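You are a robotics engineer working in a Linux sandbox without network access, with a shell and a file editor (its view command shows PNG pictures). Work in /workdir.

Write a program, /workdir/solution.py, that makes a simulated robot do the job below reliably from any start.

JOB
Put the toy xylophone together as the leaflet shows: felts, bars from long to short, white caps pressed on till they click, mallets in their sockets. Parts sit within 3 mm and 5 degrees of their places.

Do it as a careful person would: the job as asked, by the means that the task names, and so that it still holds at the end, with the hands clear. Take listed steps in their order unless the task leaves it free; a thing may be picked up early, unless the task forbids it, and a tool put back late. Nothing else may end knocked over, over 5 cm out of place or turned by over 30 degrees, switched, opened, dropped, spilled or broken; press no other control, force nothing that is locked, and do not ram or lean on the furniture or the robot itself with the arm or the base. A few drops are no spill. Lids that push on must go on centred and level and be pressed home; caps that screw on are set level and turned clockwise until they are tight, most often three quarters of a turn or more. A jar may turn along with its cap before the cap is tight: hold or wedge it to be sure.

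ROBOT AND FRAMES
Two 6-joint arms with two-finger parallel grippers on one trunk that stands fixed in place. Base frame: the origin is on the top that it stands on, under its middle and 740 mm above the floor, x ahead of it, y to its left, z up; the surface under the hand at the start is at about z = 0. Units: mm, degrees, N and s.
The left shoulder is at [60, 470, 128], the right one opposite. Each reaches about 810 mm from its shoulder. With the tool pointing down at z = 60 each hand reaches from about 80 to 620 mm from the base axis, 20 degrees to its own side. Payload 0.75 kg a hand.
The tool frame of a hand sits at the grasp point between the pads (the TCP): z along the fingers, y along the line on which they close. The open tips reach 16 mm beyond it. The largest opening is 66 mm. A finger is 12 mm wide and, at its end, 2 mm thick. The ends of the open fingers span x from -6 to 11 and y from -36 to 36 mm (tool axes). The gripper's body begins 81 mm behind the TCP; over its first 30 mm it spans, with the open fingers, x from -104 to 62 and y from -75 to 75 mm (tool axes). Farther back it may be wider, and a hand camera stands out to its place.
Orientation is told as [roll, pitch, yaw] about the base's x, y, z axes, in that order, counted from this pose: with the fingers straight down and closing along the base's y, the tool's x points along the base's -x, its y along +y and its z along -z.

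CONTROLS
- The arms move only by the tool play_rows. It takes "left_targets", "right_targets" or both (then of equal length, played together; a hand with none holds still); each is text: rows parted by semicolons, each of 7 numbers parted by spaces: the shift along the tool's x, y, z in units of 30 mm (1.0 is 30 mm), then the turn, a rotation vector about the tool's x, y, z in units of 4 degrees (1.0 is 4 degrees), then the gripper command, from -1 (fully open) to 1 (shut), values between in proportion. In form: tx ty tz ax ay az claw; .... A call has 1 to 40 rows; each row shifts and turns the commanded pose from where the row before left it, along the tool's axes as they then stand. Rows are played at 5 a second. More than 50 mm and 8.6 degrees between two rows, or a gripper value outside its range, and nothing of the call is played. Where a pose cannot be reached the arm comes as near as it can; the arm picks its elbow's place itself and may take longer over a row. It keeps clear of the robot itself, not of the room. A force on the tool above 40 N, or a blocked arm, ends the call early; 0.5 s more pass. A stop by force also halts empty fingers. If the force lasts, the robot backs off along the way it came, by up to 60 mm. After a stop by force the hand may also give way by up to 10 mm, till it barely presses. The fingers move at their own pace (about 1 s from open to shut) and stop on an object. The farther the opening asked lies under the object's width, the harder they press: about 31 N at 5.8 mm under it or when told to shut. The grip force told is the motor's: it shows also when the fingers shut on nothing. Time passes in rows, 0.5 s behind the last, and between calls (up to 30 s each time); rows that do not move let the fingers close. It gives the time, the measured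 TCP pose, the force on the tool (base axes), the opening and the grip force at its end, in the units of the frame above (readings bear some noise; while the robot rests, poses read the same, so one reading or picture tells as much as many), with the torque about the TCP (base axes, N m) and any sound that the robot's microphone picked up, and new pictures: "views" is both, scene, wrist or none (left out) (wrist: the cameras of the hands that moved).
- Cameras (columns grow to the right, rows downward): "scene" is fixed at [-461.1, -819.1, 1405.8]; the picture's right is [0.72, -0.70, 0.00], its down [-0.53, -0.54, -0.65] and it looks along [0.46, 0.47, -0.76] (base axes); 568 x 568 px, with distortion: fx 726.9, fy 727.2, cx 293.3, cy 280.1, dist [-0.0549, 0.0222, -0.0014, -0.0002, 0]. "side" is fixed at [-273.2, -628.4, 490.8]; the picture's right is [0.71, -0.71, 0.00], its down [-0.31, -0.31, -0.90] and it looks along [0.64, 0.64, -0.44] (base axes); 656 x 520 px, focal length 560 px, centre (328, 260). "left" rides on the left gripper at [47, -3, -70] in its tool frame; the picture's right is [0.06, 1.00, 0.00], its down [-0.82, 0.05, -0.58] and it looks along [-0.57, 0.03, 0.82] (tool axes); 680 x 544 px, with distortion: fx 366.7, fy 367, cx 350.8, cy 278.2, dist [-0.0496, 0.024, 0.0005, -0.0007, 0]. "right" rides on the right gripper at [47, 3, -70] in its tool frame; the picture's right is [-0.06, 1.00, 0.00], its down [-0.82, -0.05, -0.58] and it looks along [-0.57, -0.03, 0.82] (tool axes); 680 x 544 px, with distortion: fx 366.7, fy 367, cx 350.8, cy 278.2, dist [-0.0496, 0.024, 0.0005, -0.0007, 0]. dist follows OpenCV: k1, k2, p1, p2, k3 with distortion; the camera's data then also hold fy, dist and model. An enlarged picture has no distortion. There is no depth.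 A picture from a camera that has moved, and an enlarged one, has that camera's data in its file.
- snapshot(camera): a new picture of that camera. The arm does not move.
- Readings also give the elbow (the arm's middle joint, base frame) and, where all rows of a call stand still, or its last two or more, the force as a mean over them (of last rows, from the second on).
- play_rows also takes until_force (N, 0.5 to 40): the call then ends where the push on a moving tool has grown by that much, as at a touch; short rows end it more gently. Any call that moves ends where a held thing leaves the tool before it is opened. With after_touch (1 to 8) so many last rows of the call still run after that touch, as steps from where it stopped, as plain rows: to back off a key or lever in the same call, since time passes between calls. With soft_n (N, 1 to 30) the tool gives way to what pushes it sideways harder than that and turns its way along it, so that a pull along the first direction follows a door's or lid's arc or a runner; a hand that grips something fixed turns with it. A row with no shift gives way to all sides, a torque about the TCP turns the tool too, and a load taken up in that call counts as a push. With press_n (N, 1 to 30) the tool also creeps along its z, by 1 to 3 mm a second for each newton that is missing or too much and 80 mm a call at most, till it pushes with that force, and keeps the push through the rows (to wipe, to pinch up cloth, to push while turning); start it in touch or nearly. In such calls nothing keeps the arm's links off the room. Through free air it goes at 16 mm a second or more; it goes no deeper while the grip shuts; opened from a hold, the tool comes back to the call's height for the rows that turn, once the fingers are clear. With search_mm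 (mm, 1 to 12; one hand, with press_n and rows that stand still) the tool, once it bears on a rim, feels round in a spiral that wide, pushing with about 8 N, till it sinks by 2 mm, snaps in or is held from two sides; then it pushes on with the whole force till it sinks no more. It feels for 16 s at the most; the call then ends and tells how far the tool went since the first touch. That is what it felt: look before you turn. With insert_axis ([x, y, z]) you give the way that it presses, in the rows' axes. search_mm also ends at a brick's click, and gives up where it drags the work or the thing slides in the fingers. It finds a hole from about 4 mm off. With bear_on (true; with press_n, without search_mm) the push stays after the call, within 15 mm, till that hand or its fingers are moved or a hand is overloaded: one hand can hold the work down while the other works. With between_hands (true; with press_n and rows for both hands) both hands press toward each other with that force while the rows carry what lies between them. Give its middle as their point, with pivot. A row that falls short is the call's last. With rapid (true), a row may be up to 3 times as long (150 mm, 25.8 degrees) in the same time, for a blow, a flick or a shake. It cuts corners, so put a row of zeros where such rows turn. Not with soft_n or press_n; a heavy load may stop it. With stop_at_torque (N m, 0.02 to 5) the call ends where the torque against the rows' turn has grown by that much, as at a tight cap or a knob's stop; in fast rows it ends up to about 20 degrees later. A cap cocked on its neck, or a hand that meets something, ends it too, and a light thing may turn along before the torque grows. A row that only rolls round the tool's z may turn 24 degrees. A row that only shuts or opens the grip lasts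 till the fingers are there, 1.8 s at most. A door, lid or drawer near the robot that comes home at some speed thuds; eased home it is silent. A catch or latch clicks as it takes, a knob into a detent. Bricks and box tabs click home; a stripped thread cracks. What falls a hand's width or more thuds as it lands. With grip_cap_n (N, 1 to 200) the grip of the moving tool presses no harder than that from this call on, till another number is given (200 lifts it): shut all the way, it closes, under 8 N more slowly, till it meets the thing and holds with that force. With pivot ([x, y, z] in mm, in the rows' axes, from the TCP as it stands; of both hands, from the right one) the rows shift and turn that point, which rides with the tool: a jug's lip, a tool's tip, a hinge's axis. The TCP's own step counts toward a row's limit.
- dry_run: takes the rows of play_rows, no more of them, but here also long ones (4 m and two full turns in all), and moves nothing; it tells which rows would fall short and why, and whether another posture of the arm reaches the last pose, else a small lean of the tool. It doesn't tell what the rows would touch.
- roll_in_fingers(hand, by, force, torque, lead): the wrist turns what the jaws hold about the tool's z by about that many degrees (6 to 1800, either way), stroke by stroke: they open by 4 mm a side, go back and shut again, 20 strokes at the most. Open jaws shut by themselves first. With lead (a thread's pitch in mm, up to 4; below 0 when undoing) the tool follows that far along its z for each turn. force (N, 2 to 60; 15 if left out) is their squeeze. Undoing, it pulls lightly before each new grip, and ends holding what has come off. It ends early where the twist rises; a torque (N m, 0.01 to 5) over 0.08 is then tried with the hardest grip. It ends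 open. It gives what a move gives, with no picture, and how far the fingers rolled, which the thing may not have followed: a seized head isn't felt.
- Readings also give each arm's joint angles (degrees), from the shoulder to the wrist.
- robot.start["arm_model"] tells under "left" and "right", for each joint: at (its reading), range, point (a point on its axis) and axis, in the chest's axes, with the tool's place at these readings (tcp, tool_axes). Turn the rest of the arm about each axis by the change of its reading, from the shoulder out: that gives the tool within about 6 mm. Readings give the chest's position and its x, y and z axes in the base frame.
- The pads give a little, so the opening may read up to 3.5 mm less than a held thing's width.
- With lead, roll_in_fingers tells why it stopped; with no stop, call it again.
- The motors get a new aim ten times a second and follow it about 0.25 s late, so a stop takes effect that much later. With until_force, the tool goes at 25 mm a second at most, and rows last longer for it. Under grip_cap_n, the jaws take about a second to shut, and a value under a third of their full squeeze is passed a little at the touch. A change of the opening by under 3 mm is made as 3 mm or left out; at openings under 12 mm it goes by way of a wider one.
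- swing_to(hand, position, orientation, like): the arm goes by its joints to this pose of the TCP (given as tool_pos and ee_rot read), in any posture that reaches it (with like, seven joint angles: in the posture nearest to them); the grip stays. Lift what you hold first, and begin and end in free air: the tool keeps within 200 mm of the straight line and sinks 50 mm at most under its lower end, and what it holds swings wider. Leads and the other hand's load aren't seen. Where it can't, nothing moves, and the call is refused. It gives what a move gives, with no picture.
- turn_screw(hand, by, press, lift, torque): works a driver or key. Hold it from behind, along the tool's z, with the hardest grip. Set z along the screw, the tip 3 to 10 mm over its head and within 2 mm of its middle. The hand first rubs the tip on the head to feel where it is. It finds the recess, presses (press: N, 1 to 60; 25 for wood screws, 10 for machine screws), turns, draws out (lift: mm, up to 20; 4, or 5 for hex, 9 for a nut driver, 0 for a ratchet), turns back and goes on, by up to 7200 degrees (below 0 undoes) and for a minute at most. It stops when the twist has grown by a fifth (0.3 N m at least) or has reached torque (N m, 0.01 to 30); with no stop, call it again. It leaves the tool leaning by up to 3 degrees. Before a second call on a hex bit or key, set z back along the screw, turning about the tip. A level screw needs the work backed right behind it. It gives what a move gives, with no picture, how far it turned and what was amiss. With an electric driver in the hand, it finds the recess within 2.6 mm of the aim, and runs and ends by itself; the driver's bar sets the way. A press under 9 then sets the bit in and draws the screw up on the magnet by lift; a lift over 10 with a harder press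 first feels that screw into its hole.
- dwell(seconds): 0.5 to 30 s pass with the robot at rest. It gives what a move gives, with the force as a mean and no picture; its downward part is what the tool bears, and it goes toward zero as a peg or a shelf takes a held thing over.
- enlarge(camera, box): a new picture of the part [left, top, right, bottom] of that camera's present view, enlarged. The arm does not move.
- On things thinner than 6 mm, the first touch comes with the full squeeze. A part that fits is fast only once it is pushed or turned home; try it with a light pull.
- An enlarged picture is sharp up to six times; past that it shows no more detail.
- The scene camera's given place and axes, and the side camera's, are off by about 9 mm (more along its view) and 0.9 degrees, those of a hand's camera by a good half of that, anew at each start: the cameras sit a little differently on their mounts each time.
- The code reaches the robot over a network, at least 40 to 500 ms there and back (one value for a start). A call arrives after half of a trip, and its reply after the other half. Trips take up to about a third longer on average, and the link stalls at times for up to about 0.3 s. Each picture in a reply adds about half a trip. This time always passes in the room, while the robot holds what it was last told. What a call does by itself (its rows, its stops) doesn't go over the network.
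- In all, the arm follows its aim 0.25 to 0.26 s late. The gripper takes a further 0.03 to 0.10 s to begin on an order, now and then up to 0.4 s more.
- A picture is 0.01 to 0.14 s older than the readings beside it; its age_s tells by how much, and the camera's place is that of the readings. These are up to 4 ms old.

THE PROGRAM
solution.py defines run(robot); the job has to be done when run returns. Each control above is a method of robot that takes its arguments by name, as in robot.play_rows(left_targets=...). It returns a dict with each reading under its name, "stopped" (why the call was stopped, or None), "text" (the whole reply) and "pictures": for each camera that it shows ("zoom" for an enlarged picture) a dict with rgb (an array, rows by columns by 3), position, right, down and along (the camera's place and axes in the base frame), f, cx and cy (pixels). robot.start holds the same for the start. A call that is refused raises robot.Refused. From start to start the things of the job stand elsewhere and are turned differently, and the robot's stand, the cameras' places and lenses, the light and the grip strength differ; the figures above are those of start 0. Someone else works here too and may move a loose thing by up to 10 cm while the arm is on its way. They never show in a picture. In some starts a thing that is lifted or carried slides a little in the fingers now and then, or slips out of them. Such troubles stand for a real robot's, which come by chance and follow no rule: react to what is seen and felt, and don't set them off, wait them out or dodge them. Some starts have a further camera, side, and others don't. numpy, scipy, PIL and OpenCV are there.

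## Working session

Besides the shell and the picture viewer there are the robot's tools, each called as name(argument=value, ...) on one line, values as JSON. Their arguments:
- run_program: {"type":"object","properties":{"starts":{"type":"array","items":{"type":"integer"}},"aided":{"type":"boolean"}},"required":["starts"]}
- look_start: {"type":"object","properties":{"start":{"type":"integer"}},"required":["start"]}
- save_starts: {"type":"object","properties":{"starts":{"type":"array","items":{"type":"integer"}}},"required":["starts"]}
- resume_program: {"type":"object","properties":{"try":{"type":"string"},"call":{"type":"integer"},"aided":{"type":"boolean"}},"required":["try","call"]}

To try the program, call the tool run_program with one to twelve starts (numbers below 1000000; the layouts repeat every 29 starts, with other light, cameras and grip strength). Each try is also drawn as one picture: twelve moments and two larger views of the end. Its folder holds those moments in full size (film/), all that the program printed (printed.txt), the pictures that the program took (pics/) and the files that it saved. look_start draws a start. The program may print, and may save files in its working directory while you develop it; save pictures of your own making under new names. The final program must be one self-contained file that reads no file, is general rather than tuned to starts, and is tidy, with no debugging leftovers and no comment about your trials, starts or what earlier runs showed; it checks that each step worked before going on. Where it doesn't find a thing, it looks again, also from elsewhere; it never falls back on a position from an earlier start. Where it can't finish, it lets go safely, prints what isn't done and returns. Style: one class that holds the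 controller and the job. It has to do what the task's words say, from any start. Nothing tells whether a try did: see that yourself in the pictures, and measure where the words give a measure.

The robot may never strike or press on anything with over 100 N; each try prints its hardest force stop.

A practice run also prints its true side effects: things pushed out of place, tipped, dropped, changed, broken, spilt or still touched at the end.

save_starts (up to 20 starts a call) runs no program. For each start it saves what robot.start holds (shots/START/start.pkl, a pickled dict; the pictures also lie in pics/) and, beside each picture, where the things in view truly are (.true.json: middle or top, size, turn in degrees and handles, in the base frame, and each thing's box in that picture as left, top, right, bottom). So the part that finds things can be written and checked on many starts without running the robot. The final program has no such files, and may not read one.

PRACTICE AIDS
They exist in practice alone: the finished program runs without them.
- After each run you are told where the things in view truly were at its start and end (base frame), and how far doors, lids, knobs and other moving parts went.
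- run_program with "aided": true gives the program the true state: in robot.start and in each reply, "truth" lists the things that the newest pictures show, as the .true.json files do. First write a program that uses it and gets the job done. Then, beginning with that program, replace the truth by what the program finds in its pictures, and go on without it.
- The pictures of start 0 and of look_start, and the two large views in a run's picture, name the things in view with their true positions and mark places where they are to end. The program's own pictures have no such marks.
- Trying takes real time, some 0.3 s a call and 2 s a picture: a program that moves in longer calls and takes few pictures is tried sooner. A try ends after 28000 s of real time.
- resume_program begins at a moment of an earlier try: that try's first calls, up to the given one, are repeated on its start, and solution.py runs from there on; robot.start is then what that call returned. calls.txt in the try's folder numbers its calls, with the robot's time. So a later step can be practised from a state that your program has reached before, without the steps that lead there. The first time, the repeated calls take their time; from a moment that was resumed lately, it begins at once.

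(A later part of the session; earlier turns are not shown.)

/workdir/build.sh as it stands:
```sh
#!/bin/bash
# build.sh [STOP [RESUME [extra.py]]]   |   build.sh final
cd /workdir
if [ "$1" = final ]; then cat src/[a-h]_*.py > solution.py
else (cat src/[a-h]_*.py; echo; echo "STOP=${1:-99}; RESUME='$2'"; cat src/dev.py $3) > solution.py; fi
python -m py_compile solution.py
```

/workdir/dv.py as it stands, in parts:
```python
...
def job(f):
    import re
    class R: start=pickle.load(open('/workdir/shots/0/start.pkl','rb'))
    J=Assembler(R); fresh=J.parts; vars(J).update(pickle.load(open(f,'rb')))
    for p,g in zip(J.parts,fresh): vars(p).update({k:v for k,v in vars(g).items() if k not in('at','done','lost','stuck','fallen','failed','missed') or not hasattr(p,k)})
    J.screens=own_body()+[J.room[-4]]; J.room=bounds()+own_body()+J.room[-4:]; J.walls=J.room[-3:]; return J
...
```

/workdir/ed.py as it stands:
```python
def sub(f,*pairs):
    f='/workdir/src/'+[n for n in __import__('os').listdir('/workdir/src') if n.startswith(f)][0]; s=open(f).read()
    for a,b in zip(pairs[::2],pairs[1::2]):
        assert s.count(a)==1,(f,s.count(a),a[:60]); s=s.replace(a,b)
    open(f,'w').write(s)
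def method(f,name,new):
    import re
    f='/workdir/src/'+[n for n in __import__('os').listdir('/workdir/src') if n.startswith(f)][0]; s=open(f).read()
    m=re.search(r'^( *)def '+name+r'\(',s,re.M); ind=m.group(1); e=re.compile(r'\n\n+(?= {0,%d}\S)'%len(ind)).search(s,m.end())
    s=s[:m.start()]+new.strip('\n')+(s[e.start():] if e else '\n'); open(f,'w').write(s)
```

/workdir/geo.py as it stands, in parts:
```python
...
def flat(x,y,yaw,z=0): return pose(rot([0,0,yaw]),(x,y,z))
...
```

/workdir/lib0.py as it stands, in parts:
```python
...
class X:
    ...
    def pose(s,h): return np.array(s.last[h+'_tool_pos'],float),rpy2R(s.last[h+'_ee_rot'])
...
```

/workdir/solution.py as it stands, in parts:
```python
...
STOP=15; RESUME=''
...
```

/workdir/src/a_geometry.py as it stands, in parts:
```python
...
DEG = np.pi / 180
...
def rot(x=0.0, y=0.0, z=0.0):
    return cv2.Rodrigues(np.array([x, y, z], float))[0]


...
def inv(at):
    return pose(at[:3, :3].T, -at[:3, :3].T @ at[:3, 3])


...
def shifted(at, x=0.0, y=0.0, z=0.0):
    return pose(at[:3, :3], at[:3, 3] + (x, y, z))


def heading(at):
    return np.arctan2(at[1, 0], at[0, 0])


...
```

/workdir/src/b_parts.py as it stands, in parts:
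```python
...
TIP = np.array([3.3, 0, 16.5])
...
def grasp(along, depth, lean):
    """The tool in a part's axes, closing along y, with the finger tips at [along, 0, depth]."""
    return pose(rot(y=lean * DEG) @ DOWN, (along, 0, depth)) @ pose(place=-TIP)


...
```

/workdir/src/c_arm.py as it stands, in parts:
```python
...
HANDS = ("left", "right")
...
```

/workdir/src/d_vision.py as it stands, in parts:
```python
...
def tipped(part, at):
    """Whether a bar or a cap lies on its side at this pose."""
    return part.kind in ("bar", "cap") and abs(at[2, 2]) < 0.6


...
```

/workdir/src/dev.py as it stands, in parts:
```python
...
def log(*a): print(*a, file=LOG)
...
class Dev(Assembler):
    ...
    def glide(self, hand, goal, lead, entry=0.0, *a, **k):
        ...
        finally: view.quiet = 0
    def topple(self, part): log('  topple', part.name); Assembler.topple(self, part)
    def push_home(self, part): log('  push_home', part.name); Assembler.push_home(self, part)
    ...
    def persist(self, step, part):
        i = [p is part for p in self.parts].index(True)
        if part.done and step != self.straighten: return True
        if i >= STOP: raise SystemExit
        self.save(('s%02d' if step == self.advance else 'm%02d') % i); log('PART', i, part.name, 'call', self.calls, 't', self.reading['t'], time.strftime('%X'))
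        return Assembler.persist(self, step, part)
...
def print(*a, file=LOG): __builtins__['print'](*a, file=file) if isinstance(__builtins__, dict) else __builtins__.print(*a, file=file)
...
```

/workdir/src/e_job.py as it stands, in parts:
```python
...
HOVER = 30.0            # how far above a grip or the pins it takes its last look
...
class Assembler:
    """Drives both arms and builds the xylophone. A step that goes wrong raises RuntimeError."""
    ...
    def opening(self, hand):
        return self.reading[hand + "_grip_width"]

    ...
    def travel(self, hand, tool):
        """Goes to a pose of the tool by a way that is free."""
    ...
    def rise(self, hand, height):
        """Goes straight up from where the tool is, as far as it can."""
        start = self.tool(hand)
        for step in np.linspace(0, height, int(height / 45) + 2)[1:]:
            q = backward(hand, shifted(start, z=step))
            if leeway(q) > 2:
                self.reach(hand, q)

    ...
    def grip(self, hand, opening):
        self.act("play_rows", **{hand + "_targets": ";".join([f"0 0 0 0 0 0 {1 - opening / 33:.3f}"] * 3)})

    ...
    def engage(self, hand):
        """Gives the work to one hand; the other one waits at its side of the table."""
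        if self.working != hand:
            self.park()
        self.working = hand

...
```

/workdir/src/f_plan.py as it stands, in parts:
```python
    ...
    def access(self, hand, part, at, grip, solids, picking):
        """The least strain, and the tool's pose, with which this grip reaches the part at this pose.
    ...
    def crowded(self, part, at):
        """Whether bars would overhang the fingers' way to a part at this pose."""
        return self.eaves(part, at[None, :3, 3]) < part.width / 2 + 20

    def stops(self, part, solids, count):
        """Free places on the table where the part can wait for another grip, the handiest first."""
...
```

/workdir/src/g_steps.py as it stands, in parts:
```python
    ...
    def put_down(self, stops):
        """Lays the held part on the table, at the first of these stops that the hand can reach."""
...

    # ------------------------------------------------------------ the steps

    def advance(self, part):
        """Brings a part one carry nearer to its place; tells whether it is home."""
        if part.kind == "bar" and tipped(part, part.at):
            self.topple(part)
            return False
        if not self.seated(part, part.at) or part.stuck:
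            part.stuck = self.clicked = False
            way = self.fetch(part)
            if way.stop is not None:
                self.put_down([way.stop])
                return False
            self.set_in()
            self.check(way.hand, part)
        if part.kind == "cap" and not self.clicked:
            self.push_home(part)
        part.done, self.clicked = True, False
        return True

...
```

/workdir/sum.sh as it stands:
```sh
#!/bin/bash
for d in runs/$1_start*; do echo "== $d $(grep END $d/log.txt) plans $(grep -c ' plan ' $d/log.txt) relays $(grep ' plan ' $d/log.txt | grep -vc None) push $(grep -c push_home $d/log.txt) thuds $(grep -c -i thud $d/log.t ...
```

run_program(starts=[158,130,135,122,88,105])

```text
start 158: the program ran to its end; ended at 127 s after 106 calls; force stops 0; side effects: none; picture: runs/051_start158/film.png
truly, at the start (base frame, mm): xylophone frame middle [313.0, 32.0, 28.0], turned -94.0 degrees; felt strip middle [456.0, 40.0, 13.0], turned -90.0 degrees; felt strip middle [504.0, 40.0, 13.0], turned -90.0 degrees; red xylophone bar middle [308.0, -285.0, 5.0], turned -81.0 degrees; orange xylophone bar middle [337.0, 388.0, 5.0], turned -81.0 degrees; yellow xylophone bar middle [94.0, -215.0, 5.0], turned 52.0 degrees; green xylophone bar middle [218.0, 365.0, 5.0], turned -177.0 degrees; teal xylophone bar middle [571.0, 348.0, 5.0], turned 76.0 degrees; blue xylophone bar middle [224.0, -283.0, 5.0], turned -95.0 degrees; purple xylophone bar middle [149.0, -30.0, 5.0], turned 82.0 degrees; pink xylophone bar middle [391.0, -313.0, 5.0], turned 118.0 degrees; wooden mallet middle [490.0, -272.0, 15.0], turned 162.0 degrees; wooden mallet middle [532.0, -286.0, 15.0], turned -18.0 degrees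; pin cap middle [323.0, 498.0, 7.0], turned 122.0 degrees; pin cap middle [435.0, 262.0, 7.0], turned 16.0 degrees; pin cap middle [247.0, 270.0, 7.0], turned 115.0 degrees
truly, at the end (base frame, mm): xylophone frame middle [313.0, 32.0, 28.0], turned -94.0 degrees; felt strip middle [456.0, 40.0, 13.0], turned -90.0 degrees; felt strip middle [504.0, 40.0, 13.0], turned -90.0 degrees; red xylophone bar middle [308.0, -285.0, 5.0], turned -81.0 degrees; orange xylophone bar middle [337.0, 388.0, 5.0], turned -81.0 degrees; yellow xylophone bar middle [94.0, -215.0, 5.0], turned 52.0 degrees; green xylophone bar middle [218.0, 365.0, 5.0], turned -177.0 degrees; teal xylophone bar middle [571.0, 348.0, 5.0], turned 76.0 degrees; blue xylophone bar middle [224.0, -283.0, 5.0], turned -95.0 degrees; purple xylophone bar middle [149.0, -30.0, 5.0], turned 82.0 degrees; pink xylophone bar middle [391.0, -313.0, 5.0], turned 118.0 degrees; wooden mallet middle [490.0, -272.0, 15.0], turned 162.0 degrees; wooden mallet middle [532.0, -286.0, 15.0], turned -18.0 degrees; pin cap middle [323.0, 498.0, 7.0], turned 122.0 degrees; pin cap middle [435.0, 262.0, 7.0], turned 16.0 degrees; pin cap middle [247.0, 270.0, 7.0], turned 115.0 degrees
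done 0

start 130: the program ran to its end; ended at 131 s after 109 calls; force stops 0; side effects: none; picture: runs/051_start130/film.png
truly, at the start (base frame, mm): xylophone frame middle [280.0, -12.0, 28.0], turned -90.0 degrees; felt strip middle [412.0, 10.0, 13.0], turned -87.0 degrees; felt strip middle [459.0, 12.0, 13.0], turned -87.0 degrees; red xylophone bar middle [269.0, -355.0, 5.0], turned -93.0 degrees; orange xylophone bar middle [319.0, 287.0, 5.0], turned -82.0 degrees; yellow xylophone bar middle [172.0, -337.0, 5.0], turned -88.0 degrees; green xylophone bar middle [27.0, 328.0, 5.0], turned 22.0 degrees; teal xylophone bar middle [278.0, 452.0, 5.0], turned -15.0 degrees; blue xylophone bar middle [52.0, -146.0, 5.0], turned -12.0 degrees; purple xylophone bar middle [166.0, 24.0, 5.0], turned -98.0 degrees; pink xylophone bar middle [332.0, -409.0, 5.0], turned -72.0 degrees; wooden mallet middle [420.0, -291.0, 15.0], turned -177.0 degrees; wooden mallet middle [465.0, -288.0, 15.0], turned 3.0 degrees; pin cap middle [457.0, 321.0, 7.0], turned -101.0 degrees; pin cap middle [391.0, 381.0, 7.0], turned -75.0 degrees; pin cap middle [257.0, 316.0, 7.0], turned 24.0 degrees
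truly, at the end (base frame, mm): xylophone frame middle [280.0, -12.0, 28.0], turned -90.0 degrees; felt strip middle [412.0, 10.0, 13.0], turned -87.0 degrees; felt strip middle [459.0, 12.0, 13.0], turned -87.0 degrees; red xylophone bar middle [269.0, -355.0, 5.0], turned -93.0 degrees; orange xylophone bar middle [319.0, 287.0, 5.0], turned -82.0 degrees; yellow xylophone bar middle [172.0, -337.0, 5.0], turned -88.0 degrees; green xylophone bar middle [27.0, 328.0, 5.0], turned 22.0 degrees; teal xylophone bar middle [278.0, 452.0, 5.0], turned -15.0 degrees; blue xylophone bar middle [52.0, -146.0, 5.0], turned -12.0 degrees; purple xylophone bar middle [166.0, 24.0, 5.0], turned -98.0 degrees; pink xylophone bar middle [332.0, -409.0, 5.0], turned -72.0 degrees; wooden mallet middle [420.0, -291.0, 15.0], turned -177.0 degrees; wooden mallet middle [465.0, -288.0, 15.0], turned 3.0 degrees; pin cap middle [457.0, 321.0, 7.0], turned -101.0 degrees; pin cap middle [391.0, 381.0, 7.0], turned -75.0 degrees; pin cap middle [257.0, 316.0, 7.0], turned 24.0 degrees
done 0

start 135: the program ran to its end; ended at 3054 s after 2300 calls; force stops 0; side effects: none; picture: runs/051_start135/film.png
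truly, at the start (base frame, mm): xylophone frame middle [263.0, 36.0, 28.0], turned -87.0 degrees; felt strip middle [375.0, 49.0, 13.0], turned -93.0 degrees; felt strip middle [423.0, 46.0, 13.0], turned -93.0 degrees; red xylophone bar middle [244.0, -293.0, 5.0], turned -96.0 degrees; orange xylophone bar middle [78.0, 225.0, 5.0], turned -101.0 degrees; yellow xylophone bar middle [361.0, -269.0, 5.0], turned -83.0 degrees; green xylophone bar middle [543.0, 301.0, 5.0], turned -92.0 degrees; teal xylophone bar middle [373.0, 307.0, 5.0], turned -65.0 degrees; blue xylophone bar middle [80.0, -115.0, 5.0], turned 82.0 degrees; purple xylophone bar middle [285.0, 512.0, 5.0], turned 17.0 degrees; pink xylophone bar middle [303.0, -241.0, 5.0], turned -97.0 degrees; wooden mallet middle [418.0, -241.0, 15.0], turned 180.0 degrees; wooden mallet middle [462.0, -241.0, 15.0], turned 0.0 degrees; pin cap middle [195.0, 362.0, 7.0], turned 160.0 degrees; pin cap middle [439.0, 273.0, 7.0], turned 157.0 degrees; pin cap middle [231.0, 266.0, 7.0], turned -173.0 degrees
truly, at the end (base frame, mm): xylophone frame middle [265.0, 35.0, 28.0], turned -87.0 degrees; felt strip middle [224.0, 47.0, 33.0], turned 96.0 degrees; felt strip middle [305.0, 52.0, 33.0], turned -90.0 degrees; red xylophone bar middle [258.0, 182.0, 40.0], turned -177.0 degrees; orange xylophone bar middle [259.0, 143.0, 40.0], turned 3.0 degrees; yellow xylophone bar middle [260.0, 106.0, 40.0], turned 4.0 degrees; green xylophone bar middle [279.0, 74.0, 47.0], turned -161.0 degrees; teal xylophone bar middle [265.0, 30.0, 40.0], turned -176.0 degrees; blue xylophone bar middle [266.0, -7.0, 40.0], turned 3.0 degrees; purple xylophone bar middle [268.0, -45.0, 40.0], turned 3.0 degrees; pink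 xylophone bar middle [270.0, -84.0, 40.0], turned 3.0 degrees; wooden mallet middle [418.0, -241.0, 15.0], turned 180.0 degrees; wooden mallet middle [462.0, -241.0, 15.0], turned 0.0 degrees; pin cap middle [195.0, 362.0, 7.0], turned 160.0 degrees; pin cap middle [439.0, 273.0, 7.0], turned 157.0 degrees; pin cap middle [231.0, 266.0, 7.0], turned -173.0 degrees
done 10

start 122: the program ran to its end; ended at 125 s after 107 calls; force stops 0; side effects: none; picture: runs/051_start122/film.png
truly, at the start (base frame, mm): xylophone frame middle [324.0, 56.0, 28.0], turned -88.0 degrees; felt strip middle [452.0, 45.0, 13.0], turned -86.0 degrees; felt strip middle [500.0, 49.0, 13.0], turned -86.0 degrees; red xylophone bar middle [303.0, -281.0, 5.0], turned -69.0 degrees; orange xylophone bar middle [332.0, 397.0, 5.0], turned -87.0 degrees; yellow xylophone bar middle [402.0, -247.0, 5.0], turned -82.0 degrees; green xylophone bar middle [212.0, 302.0, 5.0], turned -92.0 degrees; teal xylophone bar middle [416.0, 338.0, 5.0], turned -68.0 degrees; blue xylophone bar middle [120.0, -140.0, 5.0], turned 172.0 degrees; purple xylophone bar middle [118.0, 290.0, 5.0], turned -74.0 degrees; pink xylophone bar middle [120.0, 31.0, 5.0], turned 10.0 degrees; wooden mallet middle [464.0, -227.0, 15.0], turned 180.0 degrees; wooden mallet middle [509.0, -227.0, 15.0], turned 0.0 degrees; pin cap middle [638.0, 351.0, 7.0], turned 91.0 degrees; pin cap middle [479.0, 230.0, 7.0], turned -118.0 degrees; pin cap middle [453.0, 439.0, 7.0], turned 56.0 degrees
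truly, at the end (base frame, mm): xylophone frame middle [324.0, 56.0, 28.0], turned -88.0 degrees; felt strip middle [452.0, 45.0, 13.0], turned -86.0 degrees; felt strip middle [500.0, 49.0, 13.0], turned -86.0 degrees; red xylophone bar middle [303.0, -281.0, 5.0], turned -69.0 degrees; orange xylophone bar middle [332.0, 397.0, 5.0], turned -87.0 degrees; yellow xylophone bar middle [402.0, -247.0, 5.0], turned -82.0 degrees; green xylophone bar middle [212.0, 302.0, 5.0], turned -92.0 degrees; teal xylophone bar middle [416.0, 338.0, 5.0], turned -68.0 degrees; blue xylophone bar middle [120.0, -140.0, 5.0], turned 172.0 degrees; purple xylophone bar middle [118.0, 290.0, 5.0], turned -74.0 degrees; pink xylophone bar middle [120.0, 31.0, 5.0], turned 10.0 degrees; wooden mallet middle [464.0, -227.0, 15.0], turned 180.0 degrees; wooden mallet middle [509.0, -227.0, 15.0], turned 0.0 degrees; pin cap middle [638.0, 351.0, 7.0], turned 91.0 degrees; pin cap middle [479.0, 230.0, 7.0], turned -118.0 degrees; pin cap middle [453.0, 439.0, 7.0], turned 56.0 degrees
done 0

start 88: the program ran to its end; ended at 142 s after 108 calls; force stops 0; side effects: none; picture: runs/051_start88/film.png
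truly, at the start (base frame, mm): xylophone frame middle [343.0, 26.0, 28.0], turned -94.0 degrees; felt strip middle [459.0, 27.0, 13.0], turned -89.0 degrees; felt strip middle [507.0, 27.0, 13.0], turned -89.0 degrees; red xylophone bar middle [631.0, -299.0, 5.0], turned -47.0 degrees; orange xylophone bar middle [589.0, 480.0, 5.0], turned -117.0 degrees; yellow xylophone bar middle [159.0, -27.0, 5.0], turned -98.0 degrees; green xylophone bar middle [224.0, 313.0, 5.0], turned 160.0 degrees; teal xylophone bar middle [314.0, 483.0, 5.0], turned -39.0 degrees; blue xylophone bar middle [106.0, -258.0, 5.0], turned -119.0 degrees; purple xylophone bar middle [165.0, 112.0, 5.0], turned -172.0 degrees; pink xylophone bar middle [300.0, -326.0, 5.0], turned 86.0 degrees; wooden mallet middle [468.0, -241.0, 15.0], turned 180.0 degrees; wooden mallet middle [512.0, -241.0, 15.0], turned 0.0 degrees; pin cap middle [400.0, 480.0, 7.0], turned -128.0 degrees; pin cap middle [446.0, 202.0, 7.0], turned 172.0 degrees; pin cap middle [223.0, 187.0, 7.0], turned -65.0 degrees
truly, at the end (base frame, mm): xylophone frame middle [343.0, 26.0, 28.0], turned -94.0 degrees; felt strip middle [459.0, 27.0, 13.0], turned -89.0 degrees; felt strip middle [507.0, 27.0, 13.0], turned -89.0 degrees; red xylophone bar middle [631.0, -299.0, 5.0], turned -47.0 degrees; orange xylophone bar middle [589.0, 480.0, 5.0], turned -117.0 degrees; yellow xylophone bar middle [159.0, -27.0, 5.0], turned -98.0 degrees; green xylophone bar middle [224.0, 313.0, 5.0], turned 160.0 degrees; teal xylophone bar middle [314.0, 483.0, 5.0], turned -39.0 degrees; blue xylophone bar middle [106.0, -258.0, 5.0], turned -119.0 degrees; purple xylophone bar middle [165.0, 112.0, 5.0], turned -172.0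 degrees; pink xylophone bar middle [300.0, -326.0, 5.0], turned 86.0 degrees; wooden mallet middle [468.0, -241.0, 15.0], turned 180.0 degrees; wooden mallet middle [512.0, -241.0, 15.0], turned 0.0 degrees; pin cap middle [400.0, 480.0, 7.0], turned -128.0 degrees; pin cap middle [446.0, 202.0, 7.0], turned 172.0 degrees; pin cap middle [223.0, 187.0, 7.0], turned -65.0 degrees
done 0

start 105: the program ran to its end; ended at 2505 s after 1705 calls; force stops 0; side effects: none; picture: runs/051_start105/film.png
truly, at the start (base frame, mm): xylophone frame middle [355.0, 61.0, 28.0], turned -91.0 degrees; felt strip middle [463.0, 36.0, 13.0], turned -90.0 degrees; felt strip middle [511.0, 36.0, 13.0], turned -90.0 degrees; red xylophone bar middle [285.0, -285.0, 5.0], turned -99.0 degrees; orange xylophone bar middle [99.0, 117.0, 5.0], turned 119.0 degrees; yellow xylophone bar middle [178.0, -85.0, 5.0], turned 89.0 degrees; green xylophone bar middle [218.0, 349.0, 5.0], turned -52.0 degrees; teal xylophone bar middle [417.0, 350.0, 5.0], turned -177.0 degrees; blue xylophone bar middle [93.0, -242.0, 5.0], turned 70.0 degrees; purple xylophone bar middle [636.0, 333.0, 5.0], turned 71.0 degrees; pink xylophone bar middle [353.0, -212.0, 5.0], turned -80.0 degrees; wooden mallet middle [430.0, -281.0, 15.0], turned 165.0 degrees; wooden mallet middle [473.0, -292.0, 15.0], turned -15.0 degrees; pin cap middle [396.0, 400.0, 7.0], turned 106.0 degrees; pin cap middle [357.0, 283.0, 7.0], turned -106.0 degrees; pin cap middle [300.0, 312.0, 7.0], turned 87.0 degrees
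truly, at the end (base frame, mm): xylophone frame middle [362.0, 67.0, 28.0], turned -93.0 degrees; felt strip middle [324.0, 82.0, 33.0], turned -90.0 degrees; felt strip middle [403.0, 79.0, 33.0], turned -97.0 degrees; red xylophone bar middle [371.0, 213.0, 40.0], turned 177.0 degrees; orange xylophone bar middle [361.0, 166.0, 48.0], turned -1.0 degrees; yellow xylophone bar middle [367.0, 138.0, 40.0], turned 177.0 degrees; green xylophone bar middle [365.0, 101.0, 40.0], turned 177.0 degrees; teal xylophone bar middle [363.0, 62.0, 40.0], turned -3.0 degrees; blue xylophone bar middle [359.0, 24.0, 40.0], turned 176.0 degrees; purple xylophone bar middle [358.0, -14.0, 40.0], turned 177.0 degrees; pink xylophone bar middle [355.0, -51.0, 40.0], turned 176.0 degrees; wooden mallet middle [430.0, -281.0, 15.0], turned 165.0 degrees; wooden mallet middle [473.0, -292.0, 15.0], turned -15.0 degrees; pin cap middle [396.0, 400.0, 7.0], turned 106.0 degrees; pin cap middle [357.0, 283.0, 7.0], turned -106.0 degrees; pin cap middle [300.0, 312.0, 7.0], turned 87.0 degrees
done 9
```

```bash
cd /workdir && tail -22 runs/051_start158/log.txt | cut -c1-200; for s in 135 105; do echo == $s; grep -E "TROUBLE|pick_out|TUCK|UNSEAT|STAGING|eaves -|rough|Error" runs/051_start$s/log.txt | sed 's/array//g' | cut -c1-170 | head -40; done
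```

```text
calib 7 7 [312.4  34.3] -94.55 [ 1.6 -0.2 -0.  -2.9 -0.1  1.3 -0.  -0.2 -0.1  2.1  0.6  2.2] [-1.   0.   0.3  1.6  1.4 -2.8  0.   0.1 -0.1 -0.6 -3.6  2.2]
calib 14 14 [312.3  29.8] -94.07 [ 0.9 -0.3  0.3 -3.  -0.5  0.2  0.  -0.3 -0.3  3.2  1.7  1.7] [-2.  -0.   0.3  1.5  1.5 -4.2 -0.   0.1 -0.1 -0.8 -3.7  2.1]
calib 14 14 [312.3  29.8] -94.07 [ 0.9 -0.3  0.3 -3.  -0.5  0.2  0.  -0.3 -0.3  3.2  1.7  1.7] [-2.  -0.   0.3  1.5  1.5 -4.2 -0.   0.1 -0.1 -0.8 -3.7  2.1]
calib 21 21 [311.1  31.4] -94.29 [ 0.9 -0.5  0.7 -3.  -0.6  0.4  0.  -0.3 -0.2  3.2  2.1  0.9] [-0.8 -0.1  0.1  1.3  1.7 -2.9  0.1  0.2  0.1 -2.6 -3.7  3.4]
calib 21 21 [311.1  31.4] -94.29 [ 0.9 -0.5  0.7 -3.  -0.6  0.4  0.  -0.3 -0.2  3.2  2.1  0.9] [-0.8 -0.1  0.1  1.3  1.7 -2.9  0.1  0.2  0.1 -2.6 -3.7  3.4]
survey [('felt 1', '', array([456.,  40.])), ('felt 2', '', array([504.,  38.])), ('red bar', '', array([ 304., -286.])), ('orange bar', '', array([336., 388.])), ('yellow bar', '', array([  90., -214
END call 106 done 0
== 135
TUCKED yellow bar call 400 pic 59
  eaves -5.0 
TUCKED teal bar call 536 pic 70
  eaves -5.0 rough
UNSEATED green bar call 740 pic 88
TROUBLE cap 1 call 760 pic 91 the red bar is no longer seen on its pins
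  pick_out red bar [93, 94, 95, 96] True (([259.8, 162.7,  48.6]), ([-0.1, -0.2,  1. ]))
TROUBLE cap 2 call 899 pic 107 the green bar is no longer seen on its pins
  pick_out green bar [109, 110, 111, 112] True (([273. ,  78.4,  48.9]), ([0. , 0.9, 0.4]))
  pick_out green bar [113, 114, 115, 116] True (([271.9,  80.9,  46. ]), ([-0. ,  0.9,  0.5]))
  pick_out green bar [117, 118, 119, 120] True (([274.5,  73.8,  48.4]), ([ 0. ,  1. , -0.3]))
  pick_out green bar [121, 122, 123, 124] True (([271.4,  69.5,  49. ]), ([0., 1., 0.]))
  pick_out green bar [125, 126, 127, 128] True (([280.1,  64.3,  48.4]), ([ 0. ,  1. , -0.3]))
  pick_out green bar [129, 130, 131, 132] False (([274.3,  80.3,  41.4]), ([0., 0., 1.]))
  pick_out green bar [133, 134, 135, 136] True (([290.3,  76.6,  28.8]), ([0.1, 0.1, 1. ]))
TROUBLE green bar call 1141 pic 136 neither hand can bring it to its place
  pick_out green bar [137, 138, 139, 140] True (([277.4,  69.3,  48.5]), ([-0. ,  0.9,  0.5]))
  pick_out green bar [141, 142, 143, 144] True (([274.2,  72. ,  45.3]), ([-0. ,  0.9,  0.5]))
  pick_out green bar [145, 146, 147, 148] False (([280. ,  56. ,  38.3]), ([0., 0., 1.]))
  pick_out green bar [149, 150, 151, 152] False (([280. ,  56. ,  38.3]), ([0., 0., 1.]))
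  pick_out green bar [153, 154, 155] True (([278.8,  67.7,  46.3]), ([-0.,  1., -0.]))
  pick_out green bar [156, 157, 158, 159] True (([277.9,  70.4,  49. ]), ([-0. ,  0.9,  0.5]))
  pick_out green bar [160, 161, 162, 163] True (([274.5,  74.5,  52. ]), ([0. , 0.9, 0.5]))
  pick_out green bar [164, 165, 166, 167] True (([279.4,  68.9,  48.5]), ([-0. ,  1. , -0.3]))
  pick_out green bar [168, 169, 170, 171] True (([277.1,  73.2,  48.1]), ([-0. ,  0.9,  0.5]))
  pick_out green bar [172, 173, 174, 175] False (([282.9,  57.2,  41.1]), ([0., 0., 1.]))
  pick_out green bar [176, 177, 178, 179] True (([280.7,  66.9,  48.4]), ([ 0. ,  1. , -0.3]))
  pick_out green bar [180, 181, 182, 183] True (([277. ,  68.8,  52. ]), ([0. , 0.6, 0.8]))
TROUBLE green bar call 1533 pic 187 it is not where it was
  pick_out green bar [188, 189, 190, 191] False (([287.5,  76.9,  39.4]), ([-0. ,  0.3,  1. ]))
  pick_out green bar [192, 193, 194, 195] True (([278. ,  70.9,  47.6]), ([0. , 0.9, 0.5]))
  pick_out green bar [196, 197, 198, 199] False (([272.2,  86.9,  40.6]), ([0., 0., 1.]))
  pick_out green bar [200, 201, 202, 203] True (([275.4,  78.8,  48.5]), ([0. , 0.5, 0.8]))
TROUBLE green bar call 1634 pic 205 it is not where it was
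  pick_out green bar [206, 207, 208, 209] False (([277.7,  76.7,  47.1]), ([-0. ,  0.4,  0.9]))
  pick_out green bar [210, 211, 212, 213] False (([277.7,  76.7,  47.1]), ([-0. ,  0.4,  0.9]))
  pick_out green bar [214, 215, 216] False (([277.7,  76.7,  47.1]), ([-0. ,  0.4,  0.9]))
  pick_out green bar [217, 218, 219] True (([268.7,  58.2,  54.7]), ([0.1, 0.3, 0.9]))
TROUBLE green bar call 1705 pic 220 it is not where it was
  pick_out green bar [221, 222, 223, 224] False (([268.7,  58.2,  54.7]), ([0.1, 0.3, 0.9]))
== 105
  pick_out felt 2 [39, 40, 41, 42] True (([509.3,  37. ,  12.6]), ([-0., -0.,  1.]))
TUCKED yellow bar call 379 pic 60
  eaves -5.0 
TUCKED teal bar call 501 pic 71
  eaves -5.0 rough
TROUBLE teal bar call 521 pic 74 the orange bar is no longer seen on its pins
  pick_out orange bar [76, 77, 78, 79] True (([369.8, 164.8,  45.6]), ([-0. , -0.3,  1. ]))
TROUBLE orange bar call 575 pic 81 the fingers did not close on it
UNSEATED orange bar call 837 pic 103
TROUBLE cap 1 call 856 pic 106 the orange bar is no longer seen on its pins
  pick_out orange bar [108, 109, 110, 111] True (([360. , 165.6,  47. ]), ([-0. , -0.7,  0.7]))
TROUBLE orange bar call 893 pic 111 neither hand can bring it to its place
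  pick_out orange bar [112, 113, 114, 115] True (([379.1, 166.8,  51.8]), ([-0. , -0.7,  0.7]))
TROUBLE orange bar call 912 pic 115 neither hand can bring it to its place
  pick_out orange bar [116, 117, 118, 119] True (([359.1, 166.9,  50.7]), ([-0. , -0.1,  1. ]))
TROUBLE orange bar call 944 pic 121 the fingers did not close on it
TROUBLE orange bar call 950 pic 122 it is not where it was
  pick_out orange bar [123, 124, 125, 126] True (([360.7, 170.6,  63.8]), ([ 0. , -0.6,  0.8]))
TROUBLE orange bar call 973 pic 127 it is not where it was
  pick_out orange bar [128, 129, 130, 131] False (([360.7, 170.6,  63.8]), ([ 0. , -0.6,  0.8]))
  pick_out orange bar [132, 133, 134, 135] False (([360.7, 170.6,  63.8]), ([ 0. , -0.6,  0.8]))
  pick_out orange bar [136, 137, 138] False (([360.7, 170.6,  63.8]), ([ 0. , -0.6,  0.8]))
  pick_out orange bar [139, 140, 141] True (([311.7, -19.2,  16.2]), ([-0.,  0.,  1.]))
TROUBLE orange bar call 1033 pic 141 neither hand can bring it to its place
  pick_out orange bar [142, 143, 144, 145] True (([358.2, 167.3,  46.3]), ([-0. ,  1. , -0.2]))
  pick_out orange bar [146, 147, 148, 149] False (([359.4, 184.2,  39.3]), ([0., 0., 1.]))
  pick_out orange bar [150, 151, 152, 153] False (([359.4, 184.2,  39.3]), ([0., 0., 1.]))
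  pick_out orange bar [154, 155, 156] False (([359.4, 184.2,  39.3]), ([0., 0., 1.]))
  pick_out orange bar [157, 158, 159] False (([359.4, 184.2,  39.3]), ([0., 0., 1.]))
  pick_out orange bar [160, 161, 162] False (([359.4, 184.2,  39.3]), ([0., 0., 1.]))
  pick_out orange bar [163, 164, 165] True (([356.9, 170.1,  34.3]), ([-0.1,  0.1,  1. ]))
TROUBLE orange bar call 1154 pic 165 neither hand can bring it to its place
  pick_out orange bar [166, 167, 168, 169] False (([356.9, 170.1,  34.3]), ([-0.1,  0.1,  1. ]))
  pick_out orange bar [170, 171, 172, 173] True (([358. , 167.5,  48.4]), ([-0. ,  0.7,  0.7]))
TROUBLE orange bar call 1190 pic 173 neither hand can bring it to its place
  pick_out orange bar [174, 175, 176, 177] False (([358. , 167.5,  48.4]), ([-0. ,  0.7,  0.7]))
  pick_out orange bar [178, 179, 180, 181] False (([358. , 167.5,  48.4]), ([-0. ,  0.7,  0.7]))
  pick_out orange bar [182, 183, 184] True (([357.7, 138.6,  30.8]), ([ 0., -0.,  1.]))
TROUBLE orange bar call 1242 pic 185 it is not where it was
  pick_out orange bar [186, 187, 188, 189] False (([357.7, 138.6,  30.8]), ([ 0., -0.,  1.]))
```

```bash
cd /workdir && python vw.py 0.7 3 051_start135:91 051_start135:110 051_start135:112 051_start105:74 051_start105:109 051_start105:111; python - <<'E'
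import sys; sys.path.insert(0,'/workdir')
from dv import *
for s in (158,130,122,88):
    J=job(f'/workdir/runs/051_start{s}/sur.pkl'); print(s,[(i,p.name) for i,p in enumerate(J.parts) if not p.lost and J.crowded(p,p.at)])
E
```

```text
158 [(17, 'cap 8')]
130 [(17, 'cap 8')]
122 [(17, 'cap 8')]
88 [(16, 'cap 7')]
```

View /workdir/v/m.png

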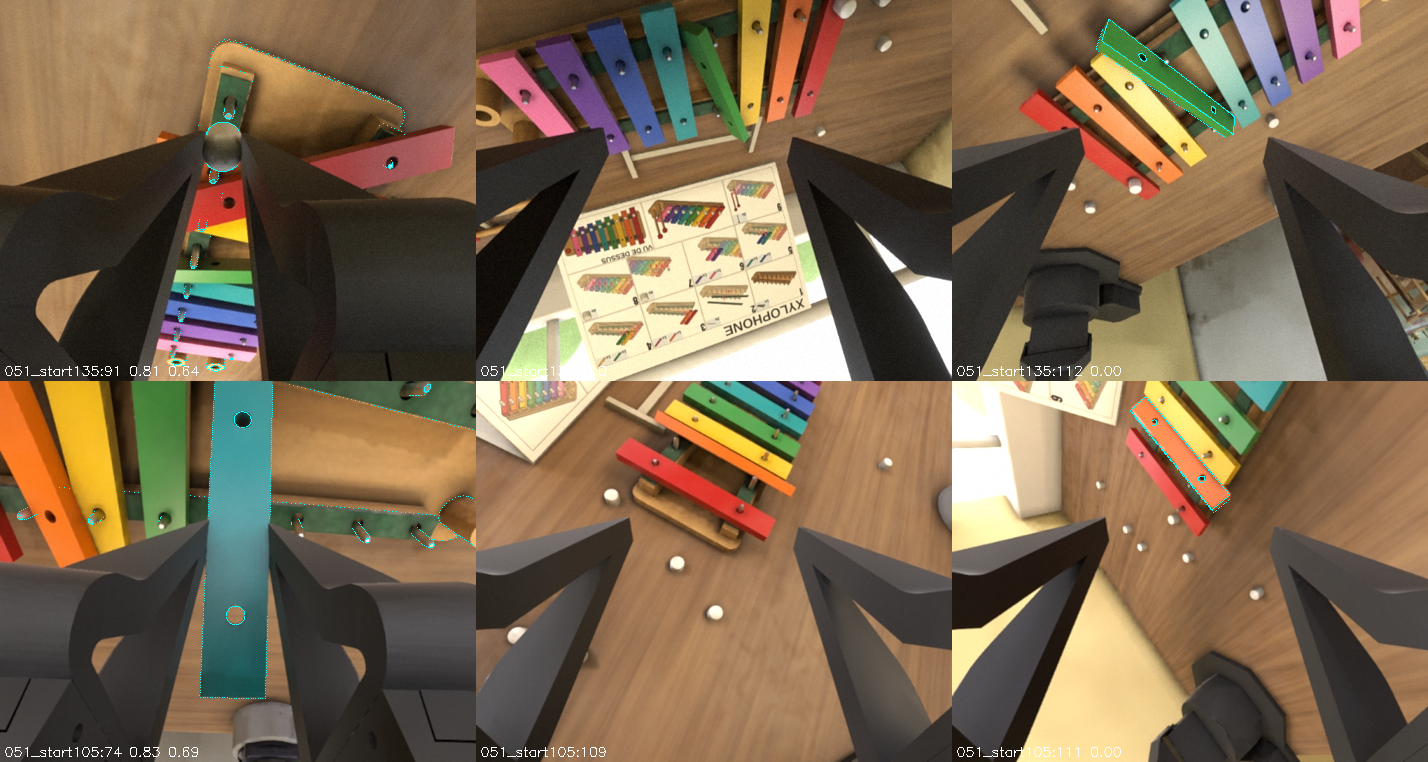

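```bash
cd /workdir && python - <<'E'
from ed import *
sub('g_', '''    # ------------------------------------------------------------ the steps
''', '''    def pluck(self, part):
        """Takes out a bar that is tipped against something; it turns to the pads, and goes on the table so."""
        solids, level = self.room + self.solids(part), flat(*part.at[:3, 3], heading(part.at))
        ways = [(*self.access(hand, part, level, grasp(along, 2, lean), solids, False), hand)
                for hand, along, lean in product(HANDS, (0, -18, 18), (0, 20, -20, 40, -40))]
        _, tool, hand = min(ways, key=lambda way: way[0])
        if tool is None:
            part.lost = True
            raise RuntimeError("it is tipped, and the fingers have no room at it")
        self.engage(hand)
        self.travel(hand, shifted(tool, z=HOVER + 10))
        self.grip(hand, part.width + 8)
        part.lost = True
        self.glide(hand, tool, TIP, 8, 3)
        self.grip(hand, 0)
        if self.opening(hand) < 5:
            raise RuntimeError("the fingers did not close on it")
        roll, lift = (pose(rot(x=90 * DEG)), 7) if self.opening(hand) < 16 else (flat(), 0)
        self.held = Item(hand=hand, part=part, at=inv(tool) @ level @ roll)
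        self.rise(hand, 70)
        self.put_down(shifted(stop, z=lift) @ roll for stop in self.stops(part, solids, 600))
        part.lost = True

    # ------------------------------------------------------------ the steps
''',
'''        if part.kind == "bar" and tipped(part, part.at):
            self.topple(part)
            return False
''', '''        if part.kind == "bar" and tipped(part, part.at) and part.at[2, 3] < 20:
            self.topple(part)
            return False
        if part.kind == "bar" and abs(part.at[2, 1]) > 0.5:
            self.pluck(part)
            return False
''')
s=open('/workdir/src/dev.py').read()
s=s.replace("if i >= STOP: raise","if i >= STOP and step == self.advance: raise").replace("    def topple(self, part): log","    def pluck(self, part): log('  pluck', part.name); Assembler.pluck(self, part)\n    def topple(self, part): log")
open('/workdir/src/dev.py','w').write(s)
E
sed -i 's/|topple"/|topple|pluck|TUCK|UNSEAT|STAGING|eaves -"/' sum.sh
grep -E "^PART 1[01]" runs/051_start135/log.txt runs/051_start105/log.txt; ./build.sh 12 051_start135/s11
```

```text
runs/051_start135/log.txt:PART 10 cap 1 call 740 t 874.1 22:33:36
runs/051_start135/log.txt:PART 11 cap 2 call 879 t 1034.3 22:36:13
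runs/051_start105/log.txt:PART 10 cap 1 call 837 t 1087.9 22:34:54
```

resume_program(try="051_start135", call=879)

```text
start 135: the program ran to its end; ended at 1318 s after 233 calls; force stops 0; side effects: none; picture: runs/052_start135/film.png
truly, at the start (base frame, mm): xylophone frame middle [263.0, 36.0, 28.0], turned -87.0 degrees; felt strip middle [375.0, 49.0, 13.0], turned -93.0 degrees; felt strip middle [423.0, 46.0, 13.0], turned -93.0 degrees; red xylophone bar middle [244.0, -293.0, 5.0], turned -96.0 degrees; orange xylophone bar middle [78.0, 225.0, 5.0], turned -101.0 degrees; yellow xylophone bar middle [361.0, -269.0, 5.0], turned -83.0 degrees; green xylophone bar middle [543.0, 301.0, 5.0], turned -92.0 degrees; teal xylophone bar middle [373.0, 307.0, 5.0], turned -65.0 degrees; blue xylophone bar middle [80.0, -115.0, 5.0], turned 82.0 degrees; purple xylophone bar middle [285.0, 512.0, 5.0], turned 17.0 degrees; pink xylophone bar middle [303.0, -241.0, 5.0], turned -97.0 degrees; wooden mallet middle [418.0, -241.0, 15.0], turned 180.0 degrees; wooden mallet middle [462.0, -241.0, 15.0], turned 0.0 degrees; pin cap middle [195.0, 362.0, 7.0], turned 160.0 degrees; pin cap middle [439.0, 273.0, 7.0], turned 157.0 degrees; pin cap middle [231.0, 266.0, 7.0], turned -173.0 degrees
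truly, at the end (base frame, mm): xylophone frame middle [263.0, 36.0, 28.0], turned -87.0 degrees; felt strip middle [222.0, 48.0, 33.0], turned 96.0 degrees; felt strip middle [303.0, 53.0, 33.0], turned -90.0 degrees; red xylophone bar middle [256.0, 183.0, 40.0], turned -177.0 degrees; orange xylophone bar middle [257.0, 144.0, 40.0], turned 3.0 degrees; yellow xylophone bar middle [259.0, 107.0, 40.0], turned 4.0 degrees; green xylophone bar middle [262.0, 68.0, 40.0], turned 3.0 degrees; teal xylophone bar middle [263.0, 31.0, 40.0], turned -177.0 degrees; blue xylophone bar middle [264.0, -7.0, 40.0], turned 3.0 degrees; purple xylophone bar middle [266.0, -45.0, 40.0], turned 3.0 degrees; pink xylophone bar middle [268.0, -83.0, 40.0], turned 3.0 degrees; wooden mallet middle [418.0, -241.0, 15.0], turned 180.0 degrees; wooden mallet middle [462.0, -241.0, 15.0], turned 0.0 degrees; pin cap middle [195.0, 362.0, 7.0], turned 160.0 degrees; pin cap middle [439.0, 273.0, 7.0], turned 157.0 degrees; pin cap middle [231.0, 266.0, 7.0], turned -173.0 degrees
done 12
```

```bash
cd /workdir && ./sum.sh 052 30; ./build.sh 11 051_start105/s10
```

```text
== runs/052_start135 END call 1112 done 12 plans 3 relays 0 push 0 thuds 0
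TROUBLE cap 2 call 899 pic 107 the green bar is no longer seen on its pins
  pick_out green bar [109, 110, 111, 112] True (([272.7,  78.3,  48.9]), ([0. , 0.9, 0.4]))
  pluck green bar
  pick_out green bar [114, 115, 116, 117] True (([110. ,   5.4,  10.7]), ([0., 1., 0.]))
  topple green bar
  pick_out green bar [118, 119, 120, 121] True (([93.3,  8.4,  2.8]), ([-0. ,  0.1,  1. ]))
```

resume_program(try="051_start105", call=837)

```text
start 105: the program ran to its end; ended at 1543 s after 342 calls; force stops 0; side effects: none; picture: runs/053_start105/film.png
truly, at the start (base frame, mm): xylophone frame middle [355.0, 61.0, 28.0], turned -91.0 degrees; felt strip middle [463.0, 36.0, 13.0], turned -90.0 degrees; felt strip middle [511.0, 36.0, 13.0], turned -90.0 degrees; red xylophone bar middle [285.0, -285.0, 5.0], turned -99.0 degrees; orange xylophone bar middle [99.0, 117.0, 5.0], turned 119.0 degrees; yellow xylophone bar middle [178.0, -85.0, 5.0], turned 89.0 degrees; green xylophone bar middle [218.0, 349.0, 5.0], turned -52.0 degrees; teal xylophone bar middle [417.0, 350.0, 5.0], turned -177.0 degrees; blue xylophone bar middle [93.0, -242.0, 5.0], turned 70.0 degrees; purple xylophone bar middle [636.0, 333.0, 5.0], turned 71.0 degrees; pink xylophone bar middle [353.0, -212.0, 5.0], turned -80.0 degrees; wooden mallet middle [430.0, -281.0, 15.0], turned 165.0 degrees; wooden mallet middle [473.0, -292.0, 15.0], turned -15.0 degrees; pin cap middle [396.0, 400.0, 7.0], turned 106.0 degrees; pin cap middle [357.0, 283.0, 7.0], turned -106.0 degrees; pin cap middle [300.0, 312.0, 7.0], turned 87.0 degrees
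truly, at the end (base frame, mm): xylophone frame middle [362.0, 67.0, 28.0], turned -93.0 degrees; felt strip middle [324.0, 82.0, 33.0], turned -90.0 degrees; felt strip middle [403.0, 80.0, 33.0], turned -97.0 degrees; red xylophone bar middle [371.0, 213.0, 40.0], turned 177.0 degrees; orange xylophone bar middle [369.0, 176.0, 40.0], turned -3.0 degrees; yellow xylophone bar middle [367.0, 137.0, 40.0], turned 177.0 degrees; green xylophone bar middle [365.0, 101.0, 40.0], turned 177.0 degrees; teal xylophone bar middle [363.0, 62.0, 40.0], turned -3.0 degrees; blue xylophone bar middle [359.0, 24.0, 40.0], turned 177.0 degrees; purple xylophone bar middle [358.0, -14.0, 40.0], turned 177.0 degrees; pink xylophone bar middle [355.0, -51.0, 40.0], turned 176.0 degrees; wooden mallet middle [430.0, -281.0, 15.0], turned 165.0 degrees; wooden mallet middle [473.0, -292.0, 15.0], turned -15.0 degrees; pin cap middle [396.0, 400.0, 7.0], turned 106.0 degrees; pin cap middle [357.0, 283.0, 7.0], turned -106.0 degrees; pin cap middle [300.0, 312.0, 7.0], turned 87.0 degrees
done 11
```

```bash
cd /workdir && ./sum.sh 053 30
```

```text
== runs/053_start105 END call 1179 done 11 plans 5 relays 1 push 0 thuds 0
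TROUBLE cap 1 call 894 pic 109 the orange bar is no longer seen on its pins
  pick_out orange bar [111, 112, 113, 114] True (([359.3, 184.2,  61.3]), ([-0. , -0.7,  0.7]))
  pluck orange bar
TROUBLE orange bar call 947 pic 114 the fingers did not close on it
  pick_out orange bar [115, 116, 117, 118] True (([360.8, 162.8,  47. ]), ([-0. , -0.7,  0.8]))
  pluck orange bar
  pick_out orange bar [120, 121, 122, 123] True (([106.8,  13.6,  10.2]), ([-0. ,  1. ,  0.1]))
  topple orange bar
  pick_out orange bar [124, 125, 126, 127] True (([97. , 10.2,  5.9]), ([-0., -0.,  1.]))
```

```bash
cd /workdir && ./build.sh 15 '' x_knock.py
```

```text
(no output)
```

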